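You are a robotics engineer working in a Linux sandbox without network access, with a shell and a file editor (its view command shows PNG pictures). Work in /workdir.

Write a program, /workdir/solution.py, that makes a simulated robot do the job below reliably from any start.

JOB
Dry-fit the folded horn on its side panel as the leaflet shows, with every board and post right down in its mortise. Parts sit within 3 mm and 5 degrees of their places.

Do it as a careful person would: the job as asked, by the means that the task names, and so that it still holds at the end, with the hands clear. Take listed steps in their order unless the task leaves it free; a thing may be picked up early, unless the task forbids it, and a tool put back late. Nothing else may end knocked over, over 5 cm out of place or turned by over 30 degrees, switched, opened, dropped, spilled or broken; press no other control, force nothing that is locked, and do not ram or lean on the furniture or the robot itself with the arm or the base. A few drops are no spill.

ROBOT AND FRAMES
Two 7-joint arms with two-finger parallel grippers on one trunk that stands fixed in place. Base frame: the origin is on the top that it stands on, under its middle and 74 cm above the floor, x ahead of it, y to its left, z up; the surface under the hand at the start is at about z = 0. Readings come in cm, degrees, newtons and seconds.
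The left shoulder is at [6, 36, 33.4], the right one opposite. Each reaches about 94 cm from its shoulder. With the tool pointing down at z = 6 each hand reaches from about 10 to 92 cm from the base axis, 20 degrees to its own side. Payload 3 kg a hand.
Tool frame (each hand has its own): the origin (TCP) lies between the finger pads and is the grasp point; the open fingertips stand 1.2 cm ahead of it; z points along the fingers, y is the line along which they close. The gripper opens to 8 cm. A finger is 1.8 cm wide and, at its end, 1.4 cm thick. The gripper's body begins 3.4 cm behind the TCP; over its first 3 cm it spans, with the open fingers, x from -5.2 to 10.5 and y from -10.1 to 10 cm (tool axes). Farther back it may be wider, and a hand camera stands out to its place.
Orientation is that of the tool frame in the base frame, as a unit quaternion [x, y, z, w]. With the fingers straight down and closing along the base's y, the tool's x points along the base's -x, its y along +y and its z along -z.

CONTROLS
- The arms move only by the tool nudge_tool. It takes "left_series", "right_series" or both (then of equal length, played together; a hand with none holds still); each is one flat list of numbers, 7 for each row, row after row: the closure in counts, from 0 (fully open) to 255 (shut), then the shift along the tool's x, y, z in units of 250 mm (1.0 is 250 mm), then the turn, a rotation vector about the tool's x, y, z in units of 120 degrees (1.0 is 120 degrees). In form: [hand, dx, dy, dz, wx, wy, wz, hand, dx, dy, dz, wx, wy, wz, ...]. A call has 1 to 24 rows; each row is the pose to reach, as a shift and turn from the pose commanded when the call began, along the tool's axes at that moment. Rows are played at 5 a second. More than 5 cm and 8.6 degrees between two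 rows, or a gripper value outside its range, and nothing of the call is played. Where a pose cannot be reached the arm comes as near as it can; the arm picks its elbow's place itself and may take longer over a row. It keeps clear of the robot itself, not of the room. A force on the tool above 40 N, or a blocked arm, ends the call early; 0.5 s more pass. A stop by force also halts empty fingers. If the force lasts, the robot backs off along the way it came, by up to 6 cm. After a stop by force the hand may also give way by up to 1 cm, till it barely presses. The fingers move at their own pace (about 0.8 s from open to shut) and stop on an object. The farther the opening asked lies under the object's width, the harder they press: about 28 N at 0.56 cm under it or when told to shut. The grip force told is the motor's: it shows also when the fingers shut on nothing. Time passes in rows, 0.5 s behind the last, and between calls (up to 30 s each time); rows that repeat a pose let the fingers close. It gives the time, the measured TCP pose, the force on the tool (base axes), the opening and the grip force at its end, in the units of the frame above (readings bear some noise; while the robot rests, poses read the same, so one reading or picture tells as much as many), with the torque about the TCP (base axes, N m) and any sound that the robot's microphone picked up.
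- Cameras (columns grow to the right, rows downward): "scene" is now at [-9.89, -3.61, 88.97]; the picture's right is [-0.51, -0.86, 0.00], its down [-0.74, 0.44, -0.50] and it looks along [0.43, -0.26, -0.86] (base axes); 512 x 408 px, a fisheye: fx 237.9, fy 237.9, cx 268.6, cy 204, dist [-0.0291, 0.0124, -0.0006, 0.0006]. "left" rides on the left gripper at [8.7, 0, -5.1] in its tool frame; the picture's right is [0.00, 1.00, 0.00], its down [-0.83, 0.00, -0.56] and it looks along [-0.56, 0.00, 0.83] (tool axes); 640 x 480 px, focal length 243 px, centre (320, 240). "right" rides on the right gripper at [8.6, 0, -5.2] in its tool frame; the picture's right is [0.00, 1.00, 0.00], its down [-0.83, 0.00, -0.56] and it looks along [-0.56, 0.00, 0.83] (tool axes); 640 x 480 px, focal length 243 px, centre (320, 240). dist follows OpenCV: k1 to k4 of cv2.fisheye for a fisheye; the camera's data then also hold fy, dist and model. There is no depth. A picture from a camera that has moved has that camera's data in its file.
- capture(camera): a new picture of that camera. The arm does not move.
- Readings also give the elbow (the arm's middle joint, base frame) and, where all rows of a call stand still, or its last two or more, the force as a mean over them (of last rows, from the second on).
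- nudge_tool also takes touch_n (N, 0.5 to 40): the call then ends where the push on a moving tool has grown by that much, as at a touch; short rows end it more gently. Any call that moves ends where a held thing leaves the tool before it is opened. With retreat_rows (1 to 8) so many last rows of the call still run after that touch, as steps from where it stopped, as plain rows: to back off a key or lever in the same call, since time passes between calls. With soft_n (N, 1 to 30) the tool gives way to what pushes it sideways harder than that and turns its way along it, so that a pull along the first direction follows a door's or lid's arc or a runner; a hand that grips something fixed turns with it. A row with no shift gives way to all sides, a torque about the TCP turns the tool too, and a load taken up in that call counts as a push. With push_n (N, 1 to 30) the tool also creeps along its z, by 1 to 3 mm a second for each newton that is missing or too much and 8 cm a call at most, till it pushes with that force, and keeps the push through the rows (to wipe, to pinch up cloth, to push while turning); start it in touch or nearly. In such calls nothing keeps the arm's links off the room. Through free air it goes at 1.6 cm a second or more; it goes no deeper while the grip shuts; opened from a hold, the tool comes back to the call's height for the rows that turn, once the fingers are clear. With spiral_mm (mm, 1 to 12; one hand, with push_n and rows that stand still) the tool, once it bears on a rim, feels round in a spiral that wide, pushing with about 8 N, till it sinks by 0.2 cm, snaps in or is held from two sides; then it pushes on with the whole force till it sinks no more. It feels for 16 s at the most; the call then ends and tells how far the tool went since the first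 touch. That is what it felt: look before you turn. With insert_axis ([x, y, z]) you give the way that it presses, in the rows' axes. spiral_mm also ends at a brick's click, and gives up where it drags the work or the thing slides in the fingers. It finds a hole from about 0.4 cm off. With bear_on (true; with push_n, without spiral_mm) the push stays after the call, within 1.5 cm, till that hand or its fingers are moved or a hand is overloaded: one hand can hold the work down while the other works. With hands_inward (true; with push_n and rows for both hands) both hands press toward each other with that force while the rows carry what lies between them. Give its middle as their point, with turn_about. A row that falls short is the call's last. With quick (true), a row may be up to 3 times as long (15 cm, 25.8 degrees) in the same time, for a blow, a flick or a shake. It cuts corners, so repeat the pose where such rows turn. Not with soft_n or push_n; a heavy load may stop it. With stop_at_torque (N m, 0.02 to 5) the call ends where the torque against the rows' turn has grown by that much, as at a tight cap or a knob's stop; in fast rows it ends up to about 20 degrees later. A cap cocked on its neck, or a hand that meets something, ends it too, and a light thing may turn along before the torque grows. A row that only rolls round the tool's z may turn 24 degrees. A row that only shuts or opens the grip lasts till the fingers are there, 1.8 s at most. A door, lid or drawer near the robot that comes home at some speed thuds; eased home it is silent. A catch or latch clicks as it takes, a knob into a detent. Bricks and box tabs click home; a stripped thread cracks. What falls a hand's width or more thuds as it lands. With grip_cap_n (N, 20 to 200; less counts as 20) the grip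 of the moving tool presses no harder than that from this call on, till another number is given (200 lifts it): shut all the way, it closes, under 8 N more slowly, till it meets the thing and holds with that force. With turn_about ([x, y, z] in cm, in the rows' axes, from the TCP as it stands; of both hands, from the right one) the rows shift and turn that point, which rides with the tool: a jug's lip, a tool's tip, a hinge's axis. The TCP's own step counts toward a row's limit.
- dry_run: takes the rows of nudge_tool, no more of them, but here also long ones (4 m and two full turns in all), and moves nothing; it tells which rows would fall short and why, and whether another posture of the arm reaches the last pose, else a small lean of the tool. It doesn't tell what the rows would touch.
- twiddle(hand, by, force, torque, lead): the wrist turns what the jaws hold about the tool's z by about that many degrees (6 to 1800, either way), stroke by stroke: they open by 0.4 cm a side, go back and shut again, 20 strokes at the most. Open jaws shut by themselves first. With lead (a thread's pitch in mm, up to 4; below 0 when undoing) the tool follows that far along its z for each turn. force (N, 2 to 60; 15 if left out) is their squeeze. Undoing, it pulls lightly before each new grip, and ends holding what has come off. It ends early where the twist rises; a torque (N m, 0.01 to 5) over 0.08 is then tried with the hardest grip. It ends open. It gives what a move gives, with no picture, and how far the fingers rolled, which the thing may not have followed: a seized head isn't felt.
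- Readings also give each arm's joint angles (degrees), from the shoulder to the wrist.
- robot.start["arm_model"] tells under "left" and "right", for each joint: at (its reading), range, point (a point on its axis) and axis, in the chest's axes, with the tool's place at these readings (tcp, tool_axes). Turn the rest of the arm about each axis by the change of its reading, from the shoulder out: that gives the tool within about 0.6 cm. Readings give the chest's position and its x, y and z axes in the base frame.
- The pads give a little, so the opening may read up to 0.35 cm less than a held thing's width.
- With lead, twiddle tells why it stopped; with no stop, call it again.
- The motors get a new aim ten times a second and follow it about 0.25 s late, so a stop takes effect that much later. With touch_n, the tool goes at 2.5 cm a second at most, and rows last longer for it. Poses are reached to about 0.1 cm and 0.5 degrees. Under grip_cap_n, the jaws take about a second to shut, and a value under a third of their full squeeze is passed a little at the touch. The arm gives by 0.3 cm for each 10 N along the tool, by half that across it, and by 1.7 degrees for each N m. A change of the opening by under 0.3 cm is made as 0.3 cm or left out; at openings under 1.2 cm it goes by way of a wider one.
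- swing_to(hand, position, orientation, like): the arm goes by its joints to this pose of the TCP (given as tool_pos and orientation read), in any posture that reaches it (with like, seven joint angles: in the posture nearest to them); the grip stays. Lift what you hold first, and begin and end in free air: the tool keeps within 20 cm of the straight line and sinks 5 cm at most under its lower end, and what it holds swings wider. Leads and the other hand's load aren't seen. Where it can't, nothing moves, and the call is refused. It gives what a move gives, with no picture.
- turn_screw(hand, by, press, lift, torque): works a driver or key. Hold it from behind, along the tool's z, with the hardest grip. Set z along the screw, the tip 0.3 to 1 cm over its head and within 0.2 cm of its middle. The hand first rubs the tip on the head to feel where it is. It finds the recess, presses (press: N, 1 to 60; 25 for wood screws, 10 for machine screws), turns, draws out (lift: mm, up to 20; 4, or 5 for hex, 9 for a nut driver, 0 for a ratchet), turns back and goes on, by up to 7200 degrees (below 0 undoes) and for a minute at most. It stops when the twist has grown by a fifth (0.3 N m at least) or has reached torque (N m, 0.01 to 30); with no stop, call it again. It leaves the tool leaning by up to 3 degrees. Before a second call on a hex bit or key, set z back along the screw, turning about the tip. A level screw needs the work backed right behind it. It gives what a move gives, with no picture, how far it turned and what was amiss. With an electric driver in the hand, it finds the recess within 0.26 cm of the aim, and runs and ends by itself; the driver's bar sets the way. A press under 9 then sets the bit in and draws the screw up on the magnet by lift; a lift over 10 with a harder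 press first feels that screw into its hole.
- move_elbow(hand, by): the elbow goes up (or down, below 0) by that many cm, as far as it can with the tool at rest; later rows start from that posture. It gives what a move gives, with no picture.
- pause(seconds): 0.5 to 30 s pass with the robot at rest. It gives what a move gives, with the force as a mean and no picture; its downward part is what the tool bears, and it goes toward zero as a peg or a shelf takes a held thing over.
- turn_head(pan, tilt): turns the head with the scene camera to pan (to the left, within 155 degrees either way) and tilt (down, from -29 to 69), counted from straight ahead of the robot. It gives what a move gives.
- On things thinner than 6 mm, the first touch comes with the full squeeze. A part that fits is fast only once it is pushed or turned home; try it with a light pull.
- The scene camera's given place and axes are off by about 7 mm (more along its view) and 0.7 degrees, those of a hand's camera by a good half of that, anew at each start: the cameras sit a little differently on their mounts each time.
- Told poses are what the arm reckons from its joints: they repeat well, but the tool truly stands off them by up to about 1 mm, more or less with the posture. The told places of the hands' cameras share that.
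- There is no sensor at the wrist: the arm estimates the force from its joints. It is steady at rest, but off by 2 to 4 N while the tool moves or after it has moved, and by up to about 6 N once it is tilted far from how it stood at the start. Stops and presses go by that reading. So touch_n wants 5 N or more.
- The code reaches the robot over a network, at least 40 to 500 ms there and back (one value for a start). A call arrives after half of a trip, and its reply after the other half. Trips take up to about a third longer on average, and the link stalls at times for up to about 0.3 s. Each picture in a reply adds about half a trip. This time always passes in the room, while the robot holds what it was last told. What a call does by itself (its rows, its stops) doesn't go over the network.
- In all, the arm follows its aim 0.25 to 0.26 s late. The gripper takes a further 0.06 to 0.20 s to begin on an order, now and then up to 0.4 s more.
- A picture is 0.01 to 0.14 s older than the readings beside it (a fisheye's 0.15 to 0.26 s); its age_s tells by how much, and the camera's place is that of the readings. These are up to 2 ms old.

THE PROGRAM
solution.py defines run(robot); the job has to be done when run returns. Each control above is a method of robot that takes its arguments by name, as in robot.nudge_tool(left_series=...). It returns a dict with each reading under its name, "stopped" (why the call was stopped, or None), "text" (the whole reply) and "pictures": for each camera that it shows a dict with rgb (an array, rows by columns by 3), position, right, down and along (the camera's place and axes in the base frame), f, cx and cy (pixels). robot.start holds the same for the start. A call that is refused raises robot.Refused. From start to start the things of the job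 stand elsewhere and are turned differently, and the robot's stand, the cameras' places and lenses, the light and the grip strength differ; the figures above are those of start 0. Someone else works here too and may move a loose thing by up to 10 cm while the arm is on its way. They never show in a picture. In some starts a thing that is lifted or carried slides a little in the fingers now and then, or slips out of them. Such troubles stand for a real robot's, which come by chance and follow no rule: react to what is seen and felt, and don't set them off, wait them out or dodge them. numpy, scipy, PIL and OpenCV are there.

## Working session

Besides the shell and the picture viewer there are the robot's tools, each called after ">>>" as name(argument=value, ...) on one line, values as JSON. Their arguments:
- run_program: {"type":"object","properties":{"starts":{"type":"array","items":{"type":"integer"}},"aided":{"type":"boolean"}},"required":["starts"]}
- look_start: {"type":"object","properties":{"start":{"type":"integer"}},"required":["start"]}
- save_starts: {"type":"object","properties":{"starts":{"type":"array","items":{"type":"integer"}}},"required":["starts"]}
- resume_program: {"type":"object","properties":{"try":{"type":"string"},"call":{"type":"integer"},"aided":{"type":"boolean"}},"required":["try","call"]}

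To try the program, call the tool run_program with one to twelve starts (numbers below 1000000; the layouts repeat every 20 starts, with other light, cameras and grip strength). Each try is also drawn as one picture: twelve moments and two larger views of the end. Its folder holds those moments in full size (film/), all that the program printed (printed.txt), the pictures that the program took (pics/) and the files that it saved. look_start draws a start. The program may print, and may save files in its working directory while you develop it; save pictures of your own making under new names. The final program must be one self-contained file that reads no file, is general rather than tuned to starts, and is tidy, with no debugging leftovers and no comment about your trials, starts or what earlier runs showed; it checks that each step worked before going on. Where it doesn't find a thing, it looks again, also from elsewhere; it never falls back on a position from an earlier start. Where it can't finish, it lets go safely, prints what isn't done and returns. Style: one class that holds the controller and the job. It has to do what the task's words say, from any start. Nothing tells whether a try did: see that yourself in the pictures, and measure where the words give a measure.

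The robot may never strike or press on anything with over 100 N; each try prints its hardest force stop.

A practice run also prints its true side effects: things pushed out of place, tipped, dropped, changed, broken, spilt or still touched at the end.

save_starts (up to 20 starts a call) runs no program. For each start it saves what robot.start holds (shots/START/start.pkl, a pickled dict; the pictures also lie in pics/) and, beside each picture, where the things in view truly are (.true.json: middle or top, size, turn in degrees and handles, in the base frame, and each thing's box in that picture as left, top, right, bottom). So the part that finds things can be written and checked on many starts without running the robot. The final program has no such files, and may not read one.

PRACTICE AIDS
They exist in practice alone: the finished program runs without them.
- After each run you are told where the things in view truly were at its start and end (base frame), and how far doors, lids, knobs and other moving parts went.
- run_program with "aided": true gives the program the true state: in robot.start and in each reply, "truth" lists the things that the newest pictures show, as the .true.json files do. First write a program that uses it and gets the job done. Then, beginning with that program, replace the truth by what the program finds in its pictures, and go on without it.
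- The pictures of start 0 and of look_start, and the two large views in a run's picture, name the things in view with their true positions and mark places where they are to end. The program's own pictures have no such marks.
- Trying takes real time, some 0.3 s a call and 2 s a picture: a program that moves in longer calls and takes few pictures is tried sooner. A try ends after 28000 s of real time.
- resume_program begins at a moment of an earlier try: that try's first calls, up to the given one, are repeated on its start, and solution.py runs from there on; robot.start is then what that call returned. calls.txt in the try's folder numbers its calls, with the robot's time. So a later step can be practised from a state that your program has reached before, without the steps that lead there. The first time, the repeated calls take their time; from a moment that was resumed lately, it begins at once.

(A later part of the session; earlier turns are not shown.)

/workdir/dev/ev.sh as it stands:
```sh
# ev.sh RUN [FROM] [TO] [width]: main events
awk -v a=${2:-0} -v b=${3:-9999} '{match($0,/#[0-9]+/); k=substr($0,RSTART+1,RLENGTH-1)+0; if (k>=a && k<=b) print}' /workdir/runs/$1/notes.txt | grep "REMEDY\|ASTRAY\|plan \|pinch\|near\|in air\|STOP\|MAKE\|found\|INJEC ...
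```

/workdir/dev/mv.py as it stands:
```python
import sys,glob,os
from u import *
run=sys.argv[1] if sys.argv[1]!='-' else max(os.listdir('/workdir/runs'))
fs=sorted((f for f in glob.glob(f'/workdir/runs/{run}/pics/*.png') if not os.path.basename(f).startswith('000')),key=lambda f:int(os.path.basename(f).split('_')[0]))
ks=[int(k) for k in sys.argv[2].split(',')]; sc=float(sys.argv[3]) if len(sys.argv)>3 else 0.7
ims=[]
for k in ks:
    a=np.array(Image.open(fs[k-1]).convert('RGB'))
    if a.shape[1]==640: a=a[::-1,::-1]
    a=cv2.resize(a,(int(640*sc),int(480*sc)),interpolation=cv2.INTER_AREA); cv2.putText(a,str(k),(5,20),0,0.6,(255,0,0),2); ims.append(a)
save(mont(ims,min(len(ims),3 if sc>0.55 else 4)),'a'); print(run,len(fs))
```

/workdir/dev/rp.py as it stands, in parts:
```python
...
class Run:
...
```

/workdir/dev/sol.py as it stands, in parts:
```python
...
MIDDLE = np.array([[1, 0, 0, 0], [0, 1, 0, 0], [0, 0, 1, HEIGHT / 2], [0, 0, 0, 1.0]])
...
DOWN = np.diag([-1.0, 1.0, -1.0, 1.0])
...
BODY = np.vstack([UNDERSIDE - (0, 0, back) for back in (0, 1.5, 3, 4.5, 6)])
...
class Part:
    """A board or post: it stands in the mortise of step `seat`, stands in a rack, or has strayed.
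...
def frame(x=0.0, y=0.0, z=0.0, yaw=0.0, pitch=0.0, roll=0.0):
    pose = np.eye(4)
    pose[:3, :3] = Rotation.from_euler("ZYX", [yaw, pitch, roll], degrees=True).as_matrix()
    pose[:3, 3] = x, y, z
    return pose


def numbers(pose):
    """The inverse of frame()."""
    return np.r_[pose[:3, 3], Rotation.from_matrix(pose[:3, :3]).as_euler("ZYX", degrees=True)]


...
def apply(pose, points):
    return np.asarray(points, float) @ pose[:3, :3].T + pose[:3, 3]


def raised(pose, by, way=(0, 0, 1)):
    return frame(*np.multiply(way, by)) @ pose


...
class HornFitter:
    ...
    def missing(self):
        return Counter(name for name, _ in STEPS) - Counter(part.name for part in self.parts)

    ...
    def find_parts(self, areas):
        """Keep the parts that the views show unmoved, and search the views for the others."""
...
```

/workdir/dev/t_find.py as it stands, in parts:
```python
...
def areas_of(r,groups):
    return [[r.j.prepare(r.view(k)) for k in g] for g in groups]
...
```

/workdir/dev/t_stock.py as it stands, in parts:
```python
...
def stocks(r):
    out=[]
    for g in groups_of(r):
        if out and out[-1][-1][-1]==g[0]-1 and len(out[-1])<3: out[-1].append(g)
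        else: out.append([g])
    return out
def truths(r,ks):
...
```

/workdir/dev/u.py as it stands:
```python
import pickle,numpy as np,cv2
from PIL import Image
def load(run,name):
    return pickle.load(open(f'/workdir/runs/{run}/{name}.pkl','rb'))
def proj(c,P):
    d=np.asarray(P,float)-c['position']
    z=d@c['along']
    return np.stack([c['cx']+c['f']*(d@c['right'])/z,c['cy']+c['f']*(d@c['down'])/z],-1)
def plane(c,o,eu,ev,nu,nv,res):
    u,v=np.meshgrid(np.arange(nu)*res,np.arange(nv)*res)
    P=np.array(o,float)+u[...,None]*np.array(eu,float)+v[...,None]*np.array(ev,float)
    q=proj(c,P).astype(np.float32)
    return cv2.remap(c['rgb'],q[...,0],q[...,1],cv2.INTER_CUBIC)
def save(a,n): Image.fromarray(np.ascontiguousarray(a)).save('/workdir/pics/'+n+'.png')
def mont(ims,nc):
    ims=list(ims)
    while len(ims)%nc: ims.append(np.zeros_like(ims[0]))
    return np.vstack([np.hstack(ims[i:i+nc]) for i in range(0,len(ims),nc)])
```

```bash
cd /workdir/dev; ./ev.sh 030_start65 64 | grep -v "plan " | cut -c1-120 | uniq | head -40; echo; ./ev.sh 030_start72 48 | grep -v "plan " | cut -c1-120 | head -30; echo;  ./ev.sh 030_start66 78 | grep -v "plan " | cut -c1-120 | head -12
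```

```text
[#64] INJECT post 12
[#64] STOP left fly INJECTED DROP
[#64] ASTRAY
[#75] found post [ 0.33 12.13 1.03 41.73 89.92 0.79] 0.84
[#75] REMEDY post ('pinch', 'left', (1.0), (5.0), (1.0), (1.0))
[#75] pinch post left [ 2.67 14.16 1.7 -139.06 -23.92 0. ]
[#78] near [ 0.05 0.04 -0.12 0. 0.12 0.32] 0.85
[#78] pinched 0.08 1.69
[#79] in air [ 0. -0.09 -0.05 1.47] 0.81
[#95] found spine [13.52 -0.01 1.66 89.85 0.09 70.85] 0.93
[#95] MAKE ROOM post
[#101] MAKE ROOM deflector
[#107] MAKE ROOM short divider
[#113] MAKE ROOM medium divider
[#119] MAKE ROOM long divider
[#136] found spine [13.34 -0.02 1.65 89.94 -0.03 72.37] 0.93
[#136] REMEDY spine ('drag', 180)
[#136] STOP right drag row 5 (right hand): the force on the tool passed its limit at 40 N (the readings are fr
2 [#136] STOP right withdraw row 1 (right hand): the force on the tool passed its limit at 40 N (the readings ar
[#147] found spine [ 12.45 0.03 0.07 -89.93 -0.08 75.37] 0.91
[#159] found spine [ 12.35 -0.03 0.12 -89.75 0.37 -104.95] 0.86
[#170] found spine [ 12.48 0.08 0.59 -91.52 -3.09 -99.47] 0.77
[#181] found spine [ 12.35 -0.01 0.11 -89.82 0.41 75.15] 0.86
[#193] found spine [ 12.41 0.03 0.09 -89.86 0.12 -104.61] 0.81

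[#48] INJECT deflector 16
[#48] STOP right fly INJECTED DROP
[#48] ASTRAY
[#59] found spine [ 13.56 -0.05 1.19 -90. 0.13 101.57] 0.88
[#59] found medium divider [ 2.17 3.06 3.79 -174.94 0.06 13.26] 0.82
[#59] found deflector [ 3.24 -3. 1.16 8.23 10.26 -89.91] 0.95
[#59] found short divider [-3.2 -8.09 0.38 3.5 0.06 89.92] 0.8
[#59] REMEDY deflector ('pinch', 'right', (1.0), (-2.0), (0.0), (-1.0))
[#59] pinch deflector right [ 3.81 -5.69 2.15 96.04 -11.9 10.49]
[#62] near [-0. -0.05 -0. 0.43 -0.04 -0.38] 0.94
[#62] pinched 0.23 7.49
[#63] in air [-0.07 0.08 -0.08 0.66] 0.69
[#79] found short divider [ -3.17 -8.13 0.5 -176.4 0.2 89.82] 0.97
[#79] found spine [13.54 -0.09 1.25 89.8 0.19 78.39] 0.9
[#79] found medium divider [ 2.17 2.95 3.78 5.09 -0.29 -10.93] 0.82
[#79] REMEDY short divider ('pinch', 'left', (-3.0), (-3.0), (-1.0), (-0.0))
[#79] pinch short divider left [-8.06 -8.44 1.33 3.6 -0.2 0.18]
[#82] near [-0. -0.06 -0. 0.13 -0.04 0.06] 0.82
[#82] pinched 0.07 7.42
[#83] in air [-0.23 0.07 -0.01 0.89] 0.75
[#99] found spine [13.52 -0.06 1.24 89.97 -0.08 78.4 ] 0.89
[#99] found medium divider [ 2.17 2.94 3.84 5.04 -0.04 -11.12] 0.85
[#99] REMEDY medium divider ('tip', 2)
[#110] found spine [13.58 -0.1 1.24 89.66 0.39 78.51] 0.89
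[#110] found medium divider [ 2.27 2.02 3.76 4.76 -0.24 -0.01] 0.83
[#110] MAKE ROOM medium divider
[#116] MAKE ROOM long divider
[#133] found spine [13.5 -0.04 1.18 89.74 0.19 79.49] 0.96
[#133] REMEDY spine ('drag', 180)
[#133] STOP left drag row 4 (left hand): the force on the tool passed its limit at 40 N (the readings are from

[#78] INJECT end board 11
[#78] STOP right fly INJECTED DROP
[#78] ASTRAY
[#89] found end board [ -0.11 -17.96 0.31 179.68 0.02 87.39] 0.97
[#107] found end board [ -0.07 -17.99 0.32 -0.33 -0.12 91.81] 0.96
[#118] found end board [ -0.12 -18.02 0.35 -0.35 0.1 92.46] 0.95
[#129] found end board [ -0.08 -17.97 0.38 -0.29 -0.07 92.08] 0.96
[#141] found end board [ -0.12 -18.01 0.32 -0.29 -0.06 -87.58] 0.98
```

```bash
cd /workdir/dev; python3 - <<'EOF'
from t_find import *
r=Run('030_start65')
for k in range(76,87):
    e=r.log[k]; print(k,e['hand'],e['by'],numbers(inv(r.j.panel[e['hand']])@e['tool']@DOWN).round(1),[(apply(inv(r.j.panel[e['hand']]),t['centre']).round(1),t['tilt']) for t in e['truth'] if 'spine' in t['name']])
j=r.j; j.parts=[Part(**p) for p in r.log[78]['parts']]
sp=[p for p in j.parts if p.name=='spine'][0]; 
t=frame(2.67,14.16,1.7,-139.06,-23.92,0)@DOWN
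for h in (0,2,4,6,8):
    b=apply(raised(t,h),BODY); loc=apply(inv(sp.pose),b); d=np.maximum(np.abs(loc-(0,0,4.35))-(13.3,.45,4.35),0); i=norm(d,axis=1).argmin(); print(h,norm(d,axis=1).min().round(2),BODY[i])
EOF
```

```text
76 left pinch_up [   5.4   11.    13.3 -138.7    9.8    0. ] [(array([10.7, -0.1,  4. ]), 12)]
77 left pinch_up [   0.2   17.1   13.2 -138.6    9.8    0.1] [(array([10.7, -0.1,  4. ]), 12)]
78 left pinch_up [   2.8   14.    13.2 -138.7    9.8    0. ] [(array([10.7, -0.1,  4. ]), 12)]
79 right sight_pinched [15.9 13.6 44.8 -0.1 -0.1 44.9] [(array([13.5, -0.1,  1.6]), 71)]
80 right take_up [15.9 20.6 37.7 -0.1 -0.3 46.2] [(array([13.5, -0.1,  1.6]), 71)]
81 right check_load [  7.  -22.8   8.7   0.1  -0.3  -0.1] [(array([13.5, -0.1,  1.6]), 71)]
82 right check_load [  7.  -22.8   6.1   0.1  -0.3  -0.1] [(array([13.5, -0.1,  1.6]), 71)]
83 right check_load [  7.1 -22.7   5.1   0.1  -0.5  -0.1] [(array([13.5, -0.1,  1.6]), 71)]
84 right inspect [  7.  -22.8  17.9  -0.2  25.   -0.4] [(array([13.5, -0.1,  1.6]), 71)]
85 right look_around [  6.1 -29.1  25.    0.1  24.8  -0.2] [(array([13.5, -0.1,  1.6]), 71)]
86 right look_around [  3.  -22.2  22.   -0.1  24.8  -0.3] [(array([13.5, -0.1,  1.6]), 71)]Traceback (most recent call last):
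  File "<stdin>", line 6, in <module>
IndexError: list index out of range
```

```bash
cd /workdir/dev; grep "#75\]" ../runs/030_start65/notes.txt | cut -c1-100 | grep "spine\|found"; cat > t_g.py <<'EOF'
import sys
run,last,name=sys.argv[1],int(sys.argv[2]),sys.argv[3]; sys.argv=sys.argv[:1]
exec(open('t_stock.py').read().split("logged=")[0])
r=Run(run); r.verbose=False; j=r.j
G=[g for g in stocks(r) if g[-1][-1]==last][0]; A=areas_of(r,G); T=[t for t in truths(r,sum(G,[])) if name in t[0]]; print(T)
loc=j.locate
def locate(p,v,s,*a):
    pose,share=loc(p,v,s,*a)
    if name in p.name and min(norm(t[1]-(p.pose@MIDDLE)[:3,3]) for t in T)<4: print(numbers(p.pose@MIDDLE).round(1),'->',numbers(pose@MIDDLE).round(1),round(share,2))
    return pose,share
j.locate=locate; j.slots=[Part(n,p) for n,p in r.log[G[0][0]]['slots']]
j.find_parts(A); print(j.missing())
EOF
python3 t_g.py 030_start65 75 spine | tr -s ' '; python3 mv.py 030_start65 69,70,71 0.7
```

```text
[407s #75] check spine [ 0.32 -0.48 -0.35 -0.73] 0.2
[407s #75] found post [ 0.33 12.13  1.03 41.73 89.92  0.79] 0.84
030_start65 193Traceback (most recent call last):
  File "/workdir/dev/t_g.py", line 4, in <module>
    r=Run(run); r.verbose=False; j=r.j
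  File "/workdir/dev/rp.py", line 9, in __init__
    s.dir='/workdir/runs/'+name; d=pickle.load(open(s.dir+'/log.pkl','rb')); s.d=d; s.log=[None]+d['log']
          ~~~~~~~~~~~~~~~~^~~~~
TypeError: can only concatenate str (not "function") to str
```

View /workdir/pics/a.png

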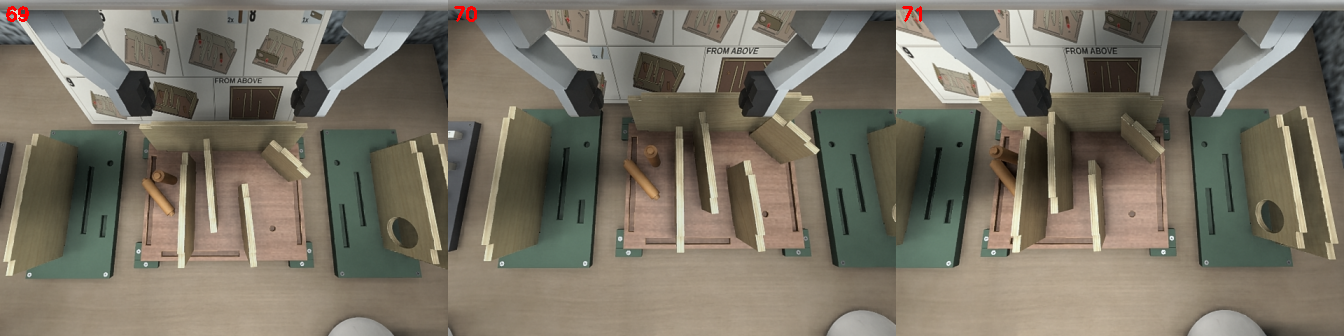

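```bash
cd /workdir/dev; wc -l sol.py; sed -n 1,420p sol.py
```

```text
1651 sol.py
"""Dry-fit the folded horn: set eight boards and two posts into the mortises of the side panel.

Lengths are in cm and angles in degrees; poses are 4 x 4 matrices. The panel's frame lies in the
middle of its top, x toward the spine's mortise. A part's frame lies in the middle of its foot,
x along the board and z up.
"""
import contextlib
import dataclasses
import functools
import itertools
from collections import Counter
from types import SimpleNamespace

import cv2
import numpy as np
from numpy.linalg import inv, norm
from scipy.optimize import least_squares
from scipy.spatial import KDTree
from scipy.spatial.transform import Rotation

PANEL_SIZE = (22.0, 30.0, 1.5)
HEIGHT, THICKNESS, TENON, SHOULDER = 8.7, 0.9, 0.6, 2.0
POST_RADIUS, PIN_RADIUS = 0.9, 0.475
# Shading makes a lying post look slimmer by this much on each side.
SHADED_FLANK = 0.09
BAFFLE_HOLE = (5.4, 2.4)
RACK_FLOOR = -0.9
BACK_WALL, SIDE_WALL = 36.0, -50.0
# The racks, the panel and the two halves of the tray beside the kit: middle, half size and height over the panel's top.
PLATFORMS = (((0, 28), (14, 7.5), -0.3), ((0, -28), (14, 7.5), -0.3), ((0, 0), (11, 15), 0.0),
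             ((0, 48.5), (14, 4.5), 0.5), ((0, 68.5), (14, 15.5), 2.3))
LENGTHS = {"spine": 26.6, "long divider": 16.4, "medium divider": 14.0, "short divider": 11.5,
           "deflector": 7.6, "post": 0.0, "baffle": 18.0, "end board": 20.6}
# The leaflet's steps in their order: the part and its mortise on the panel (x, y, turn).
STEPS = (
    ("spine", (9.85, 0.0, 90.0)),
    ("long divider", (-1.11, 5.95, 0.0)),
    ("medium divider", (2.26, 2.10, 5.0)),
    ("short divider", (-3.52, -3.57, 5.0)),
    ("deflector", (6.10, -10.10, 45.0)),
    ("post", (3.5, 9.9, 0.0)),
    ("post", (-5.5, -9.0, 0.0)),
    ("baffle", (-9.85, 4.32, 90.0)),
    ("end board", (0.0, 13.85, 0.0)),
    ("end board", (0.0, -13.85, 0.0)),
)

HANDS = ("right", "left")
MIDDLE = np.array([[1, 0, 0, 0], [0, 1, 0, 0], [0, 0, 1, HEIGHT / 2], [0, 0, 0, 1.0]])
SQUARE = np.array([(-1, -1, 0), (1, -1, 0), (1, 1, 0), (-1, 1, 0)])
ROLLS = np.tile(np.eye(4), (49, 1, 1))
ROLLS[:, :3, :3] = Rotation.from_euler("x", np.linspace(-120, 120, 49)[:, None], degrees=True).as_matrix()
DOWN = np.diag([-1.0, 1.0, -1.0, 1.0])
GRIPPER = np.array([(0, -10, -3.4), (0, 10, -3.4), (10.5, 0, -3.4), (-5.2, 0, -3.4)])
WRIST = np.array([(0, 0, -12), (0, 0, -25)])
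UNDERSIDE = np.array([(x, y, -3.4) for x in np.arange(-5.2, 10.5, 0.4) for y in np.arange(-10.2, 10.3, 0.6)
                      if abs(x) < 2.5 or abs(y) < 2.0])
BODY = np.vstack([UNDERSIDE - (0, 0, back) for back in (0, 1.5, 3, 4.5, 6)])
FINGERS = np.array([(x, share * back, z) for x in (-1.1, 0, 1.1) for share in (-1, -0.65, -0.3, 0.3, 0.65, 1)
                    for z, back in ((1.2, 1.4), (-0.45, 1.7), (-1.3, 2.05), (-2.1, 2.4), (-2.6, 2.4))])
PARK_AZIMUTH = {"right": 0.0, "left": 40.0}
PARK_RADIUS, PARK_HEIGHT = 40.0, {"right": 62.0, "left": 40.0}
GRIP_DEPTHS = (2.7, 2.3, 1.9, 1.5)
FINGER_GAPS = (0.6, 0.4, 0.22)
CARRY_HEIGHT = 19.5
SLIDE_ROOM = 3.6
FULL_OPENING = 8.0
HAND_OVER_HEIGHT = 38.0
# Where the tool looks down from (ahead, aside, height, tilt): stations for a first look, and others for a second.
STATIONS = (((6, 0, 25, 25), (3, 7, 22, 25), (3, -7, 22, 25), (-3, 0, 24, 15)),
            ((9, 5, 19, 25), (9, -5, 19, 25), (0, -5, 20, 10), (0, 5, 20, 10)))
# Offsets (along, across) at which a tenon is tried in its mortise, one after the other.
TRIALS = ((0, 0), (0.2, 0), (-0.2, 0), (0.1, 0.18), (-0.1, -0.18), (0.1, -0.18), (-0.1, 0.18), (0.4, 0), (-0.4, 0),
          (0, 0.36), (0, -0.36), (0.3, 0.18), (-0.3, -0.18), (0.3, -0.18), (-0.3, 0.18), (0.6, 0), (-0.6, 0))
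MOST_MOVES = 70


class Unfinished(Exception):
    """The job cannot be brought to its end."""


class Astray(Exception):
    """A part is not where it was taken to be."""


@dataclasses.dataclass(eq=False)
class Part:
    """A board or post: it stands in the mortise of step `seat`, stands in a rack, or has strayed.

    For the baffle, `opening` tells toward which end of its x axis the opening lies, once that is known.
    """
    name: str
    pose: np.ndarray
    seat: int = None
    stray: bool = True
    opening: int = 0
    doubtful: bool = False


def frame(x=0.0, y=0.0, z=0.0, yaw=0.0, pitch=0.0, roll=0.0):
    pose = np.eye(4)
    pose[:3, :3] = Rotation.from_euler("ZYX", [yaw, pitch, roll], degrees=True).as_matrix()
    pose[:3, 3] = x, y, z
    return pose


def numbers(pose):
    """The inverse of frame()."""
    return np.r_[pose[:3, 3], Rotation.from_matrix(pose[:3, :3]).as_euler("ZYX", degrees=True)]


def twist(pose):
    return np.r_[pose[:3, 3], Rotation.from_matrix(pose[:3, :3]).as_rotvec(degrees=True)]


def apply(pose, points):
    return np.asarray(points, float) @ pose[:3, :3].T + pose[:3, 3]


def raised(pose, by, way=(0, 0, 1)):
    return frame(*np.multiply(way, by)) @ pose


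def at_height(pose, z):
    return raised(pose, z - pose[2, 3])


def aloft(pose):
    return at_height(pose, max(CARRY_HEIGHT, pose[2, 3]))


def turned(pose, *change):
    """A part's pose after a shift and turn of its middle."""
    return pose @ MIDDLE @ frame(*change) @ inv(MIDDLE)


def lean(pose):
    return np.degrees(np.arccos(min(1, abs(pose[2, 2]))))


class HornFitter:
    def __init__(self, robot):
        self.robot = robot
        self.reading = robot.start
        self.aim = {hand: self.tool(hand) for hand in HANDS}
        self.opening = dict.fromkeys(HANDS, FULL_OPENING)
        self.parked = dict.fromkeys(HANDS, False)
        self.mount = {hand: inv(self.tool(hand)) @ self.told_pose(robot.start["pictures"][hand]) for hand in HANDS}
        self.panel = {}
        self.parts, self.slots, self.tried = [], [], []
        self.last_feet, self.patience = {}, 1
        self.load = None
        self.arms = {}
        for hand in HANDS:
            model = robot.start["arm_model"][hand]
            chest = np.array(robot.start["chest position"])
            home = np.eye(4)
            home[:3, :3], home[:3, 3] = np.transpose(model["tool_axes"]), chest + model["tcp"]
            axes = np.array(model["axis"])
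            self.arms[hand] = SimpleNamespace(
                at=np.array(model["at"]), limits=np.array(model["range"]), home=home,
                points=chest + model["point"], axes=axes / norm(axes, axis=1)[:, None],
                shoulder=(chest + model["point"][0])[:2], sense=np.sign(axes[0, 2]))

    # ---------------------------------------------------------------- reach

    @staticmethod
    def other(hand):
        return HANDS[hand == HANDS[0]]

    def forward(self, hand, joints):
        """The tool's pose, and each joint's point and axis."""
        arm = self.arms[hand]
        turns = Rotation.from_rotvec(arm.axes * np.radians(joints - arm.at)[:, None]).as_matrix()
        chain, points, axes = np.eye(4), [], []
        for turn, point, axis in zip(turns, arm.points, arm.axes):
            points.append(apply(chain, point))
            axes.append(chain[:3, :3] @ axis)
            link = np.eye(4)
            link[:3, :3], link[:3, 3] = turn, point - turn @ point
            chain = chain @ link
        return chain @ arm.home, np.array(points), np.array(axes)

    def polar(self, hand, position):
        dx, dy = position[:2] - self.arms[hand].shoulder
        return np.hypot(dx, dy), np.degrees(np.arctan2(dy, dx))

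    def wrist_roll(self, hand, pose):
        """About where the last joint stands at this pose."""
        arm = self.arms[hand]
        roll = arm.sense * (self.polar(hand, pose[:3, 3])[1] - numbers(pose @ DOWN)[3])
        low = arm.limits[6].mean() - 180
        return (roll - low) % 360 + low

    @staticmethod
    def intrusion(points):
        """How far these points (panel frame) reach into the room kept free before the leaflet and the two walls."""
        x, y, z = np.transpose(points)
        leaflet = np.min([x - 15.2 - 0.58 * z, 25 - np.abs(y + 3), 27 - z], 0)
        return np.max([leaflet, x - BACK_WALL + 4, SIDE_WALL + 5 - y])

    def elbow_room(self, hand, joints):
        """How much nearer to the side wall the elbow may go from these joint angles."""
        if hand not in self.panel or joints is None:
            return np.inf
        return apply(inv(self.panel[hand]), self.forward(hand, joints)[1][2])[1] - SIDE_WALL - 15.5

    def solve(self, hand, joints, pose, free=slice(None)):
        """The joint angles that give this pose after the least motion of the free joints, or None."""
        joints = np.array(joints, float)
        for _ in range(25):
            tool, points, axes = self.forward(hand, joints)
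            turn = Rotation.from_matrix(pose[:3, :3] @ tool[:3, :3].T).as_rotvec()
            error = np.r_[pose[:3, 3] - tool[:3, 3], 30 * turn]
            if norm(error) < 0.03:
                return joints
            jacobian = np.c_[np.cross(axes, tool[:3, 3] - points), 30 * axes].T[:, free]
            step = np.degrees(jacobian.T @ np.linalg.solve(jacobian @ jacobian.T + 0.5 * np.eye(6), error))
            joints[free] += step * min(1, 20 / np.abs(step).max())
        return None

    def posture(self, hand, pose):
        """The joint angles that give this pose with the elbow tucked in, straight over the arm, or None."""
        azimuth = self.arms[hand].sense * self.polar(hand, pose[:3, 3])[1]
        return self.solve(hand, (azimuth, 0, 0, 140, 0, 40, self.wrist_roll(hand, pose)), pose, [0, 1, 3, 4, 5, 6])

    def reachable(self, hand, pose):
        """Whether the arm gets there with its elbow tucked in, clear of its limits and of what stands around the kit."""
        arm, other = self.arms[hand], self.arms[self.other(hand)]
        if any(norm(apply(pose, points)[:, :2] - shoulder, axis=1).min() < room for points, shoulder, room in (
                (GRIPPER, arm.shoulder, 13), (GRIPPER, other.shoulder, 13), (WRIST, other.shoulder, 21.5))):
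            return False
        if any(self.intrusion(apply(inv(self.panel[hand]) @ pose, points)) > -room for points, room in ((GRIPPER, 0), (WRIST, 4))):
            return False
        joints, roll, (low, high) = self.posture(hand, pose), self.wrist_roll(hand, pose), arm.limits[6]
        return bool(joints is not None and 42 < joints[3] < arm.limits[3, 1] - 2.5 and joints[5] > -3 and abs(joints[4]) < 100
                    and low + 8 < min(roll, joints[6]) and max(roll, joints[6]) < high - 8 and self.elbow_room(hand, joints) > 0)

    def route(self, hand, start, goal, load=None):
        """Poses from start to goal that keep off the shoulder, the leaflet and the wall, and turn the way the wrist can.

        load holds the corners of a carried part, in the tool's frame.
        """
        arm = self.arms[hand]
        a, b = numbers(start @ DOWN), numbers(goal @ DOWN)
        a[3], b[3] = self.wrist_roll(hand, start), self.wrist_roll(hand, goal)
        nearest = min(self.polar(hand, a)[0], self.polar(hand, b)[0]), max(self.polar(hand, a)[0], self.polar(hand, b)[0])
        outline = GRIPPER if load is None else np.vstack([GRIPPER, load])
        count = 1 + int(max(norm(b[:3] - a[:3]) / 2, np.abs(b[3:] - a[3:]).max() / 4))
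        poses = []
        for share in np.arange(1, count) / count:
            now = a + (b - a) * share
            radius, azimuth = self.polar(hand, now)
            wanted = min(nearest[0] + 12 * min(share, 1 - share), nearest[1], 36.0)
            now[:2] = arm.shoulder + (now[:2] - arm.shoulder) * max(1, wanted / radius)
            now[3] = azimuth - arm.sense * now[3]
            pose = frame(*now) @ DOWN
            if hand in self.panel:
                panel = self.panel[hand]
                for _ in range(12 * bool(arm.shoulder[1] - panel[1, 3] < SIDE_WALL + 33)):
                    if self.elbow_room(hand, self.posture(hand, pose)) > 1:
                        break
                    pose[:3, 3] += frame(yaw=azimuth)[:3, 0]
                corners = apply(inv(panel) @ pose, outline)
                excess = (corners[:, 0] - 13.5 - 0.5 * corners[:, 2]).max()
                pose[:3, 3] -= panel[:3, 0] * np.clip(excess, 0, 40 * min(share, 1 - share))
            poses.append(pose)
        return poses + [goal]

    # ---------------------------------------------------------------- motion

    def tool(self, hand):
        pose = np.eye(4)
        pose[:3, :3] = Rotation.from_quat(self.reading[hand + "_orientation"]).as_matrix()
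        pose[:3, 3] = self.reading[hand + "_tool_pos"]
        return pose

    def width(self, hand):
        return self.reading[hand + "_width"]

    def holds(self, hand, width):
        return -0.35 < self.width(hand) - width < 0.25

    @staticmethod
    def rows(start, poses, step, turn=7.5):
        """Evenly spaced poses along the way from start through the given ones, `step` cm or `turn` degrees apart at most."""
        knots = [start] + list(poses)
        legs = [twist(inv(a) @ b) for a, b in zip(knots, knots[1:])]
        ends = np.cumsum([0] + [max(norm(leg[:3]) / step, norm(leg[3:]) / turn, 1e-6) for leg in legs])
        rows = []
        for mark in np.linspace(0, ends[-1], int(np.ceil(ends[-1])) + 1)[1:]:
            index = min(np.searchsorted(ends, mark), len(legs)) - 1
            part = legs[index] * (mark - ends[index]) / (ends[index + 1] - ends[index])
            shift = frame(*part[:3])
            shift[:3, :3] = Rotation.from_rotvec(part[3:], degrees=True).as_matrix()
            rows.append(knots[index] @ shift)
        return rows

    def move(self, hand, poses, step=4.0, rest=1, **options):
        """Take the tool through the poses at `step` cm a row; tell whether it got there unhindered."""
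        return self.play(hand, self.rows(self.aim[hand], poses, step) + [poses[-1]] * rest, **options)

    def play(self, hand, rows, **options):
        closure = round(255 * (1 - self.opening[hand] / FULL_OPENING))
        for first in range(0, len(rows), 23):
            batch = rows[first:first + 23]
            series = []
            for row in batch:
                change = twist(inv(self.aim[hand]) @ row)
                series += [closure, *(change[:3] / 25).tolist(), *(change[3:] / 120).tolist()]
            self.reading = self.robot.nudge_tool(**{hand + "_series": series}, **options)
            self.aim[hand] = batch[-1]
            if self.reading["stopped"] or "out of reach" in self.reading["text"]:
                self.aim[hand] = self.tool(hand)
                return False
        return True

    def grip(self, hand, opening):
        self.opening[hand] = opening
        self.play(hand, [self.aim[hand]] * 3)

    def tuck(self, hand):
        """Bring the elbow back over the arm while the tool stays where it is, in free air."""
        pose = self.aim[hand]
        joints = self.posture(hand, pose)
        if joints is not None and pose[2, 3] > CARRY_HEIGHT - 2:
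            with contextlib.suppress(self.robot.Refused):
                self.reading = self.robot.swing_to(hand=hand, position=pose[:3, 3].tolist(), like=joints.tolist(),
                                                   orientation=Rotation.from_matrix(pose[:3, :3]).as_quat().tolist())
                self.aim[hand] = self.tool(hand)

    def rows_before_tuck(self, hand, rows):
        """How many of the rows can be played before the elbow drifts too far aside, or toward the wall."""
        joints = self.reading[hand + "_joint angles"]
        for count, (previous, row) in enumerate(zip([self.aim[hand]] + rows, rows)):
            drift, joints = abs(joints[2]), self.solve(hand, joints, row)
            if joints is None:
                break
            if previous[2, 3] > CARRY_HEIGHT - 2 and drift > 6 and (abs(joints[2]) > 40 or self.elbow_room(hand, joints) < 0):
                return count
        return len(rows)

    def cruise(self, hand, rows):
        """Play rows through free air, with a halt wherever the elbow has to be tucked in."""
        least = 0
        while rows:
            count = max(least, self.rows_before_tuck(hand, rows))
            if not self.play(hand, rows[:count]):
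                return False
            rows, least = rows[count:], 2
            if rows:
                self.tuck(hand)
        return True

    def travel(self, hand, goal, height=0.0, load=None, step=4.0):
        """Go up to `height`, across and down to the goal."""
        start = self.aim[hand]
        over_start, over_goal = (at_height(pose, max(height, pose[2, 3])) for pose in (start, goal))
        poses = [over_start] + self.route(hand, over_start, over_goal, load) + [goal]
        arrived = self.cruise(hand, self.rows(start, poses, step) + [goal])
        if abs(self.reading[hand + "_joint angles"][2]) > 20:
            self.tuck(hand)
        return arrived

    def park_pose(self, hand, z):
        azimuth = PARK_AZIMUTH[hand]
        return frame(*self.arms[hand].shoulder, z, azimuth) @ frame(PARK_RADIUS) @ DOWN

    def park(self, hand):
        if not self.parked[hand]:
            low = self.park_pose(hand, 34.0)
            start = at_height(self.aim[hand], max(self.aim[hand][2, 3], 22.0 if hand in self.panel else 34.0))
            poses = [start] + self.route(hand, start, low) + [self.park_pose(hand, PARK_HEIGHT[hand])]
            self.cruise(hand, self.rows(self.aim[hand], poses, 4.0))
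            if abs(self.reading[hand + "_joint angles"][2]) > 10:
                self.tuck(hand)
            self.parked[hand] = True

    def engage(self, hand):
        """Give this hand the bench to itself."""
        self.park(self.other(hand))
        if self.parked[hand]:
            self.move(hand, [self.park_pose(hand, 34.0)], rest=0)
            self.parked[hand] = False

    # ---------------------------------------------------------------- pictures

    def look(self, hand):
        return self.view_of(hand, self.robot.capture(camera=hand)["pictures"][hand])

    @staticmethod
    def told_pose(picture):
        pose = np.eye(4)
        axes = np.transpose([picture[key] for key in ("right", "down", "along")])
        pose[:3, :3], pose[:3, 3] = Rotation.from_matrix(axes).as_matrix(), picture["position"]
        return pose

    def view_of(self, hand, picture):
        tool = self.tool(hand)
        image = cv2.GaussianBlur(np.asarray(picture["rgb"], np.float32), (0, 0), 0.6)
        camera = tool @ self.mount[hand]
        return SimpleNamespace(image=image, f=picture["f"], centre=np.array([picture["cx"], picture["cy"]]), tool=tool,
                               camera=camera, eye=inv(self.panel.get(hand, np.eye(4))) @ camera, gap=self.width(hand) / 2)

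    @staticmethod
    def project(view, camera, points):
        local = (points - camera[:3, 3]) @ camera[:3, :3]
        return view.centre + view.f * local[..., :2] / np.maximum(local[..., 2:], 1e-3)

    @staticmethod
    def blocked(eye, points, boxes):
        """Which points lie behind one of the boxes (low corner, high corner), seen from the eye."""
        rays = points - eye
        rays = np.where(np.abs(rays) < 1e-9, 1e-9, rays)
        hidden = np.zeros(points.shape[:-1], bool)
        for low, high in boxes:
            a, b = (np.array(low) - eye) / rays, (np.array(high) - eye) / rays
            enter, leave = np.minimum(a, b).max(-1), np.maximum(a, b).min(-1)
            hidden |= (enter < leave) & (enter < 1) & (leave > 0)
        return hidden
```

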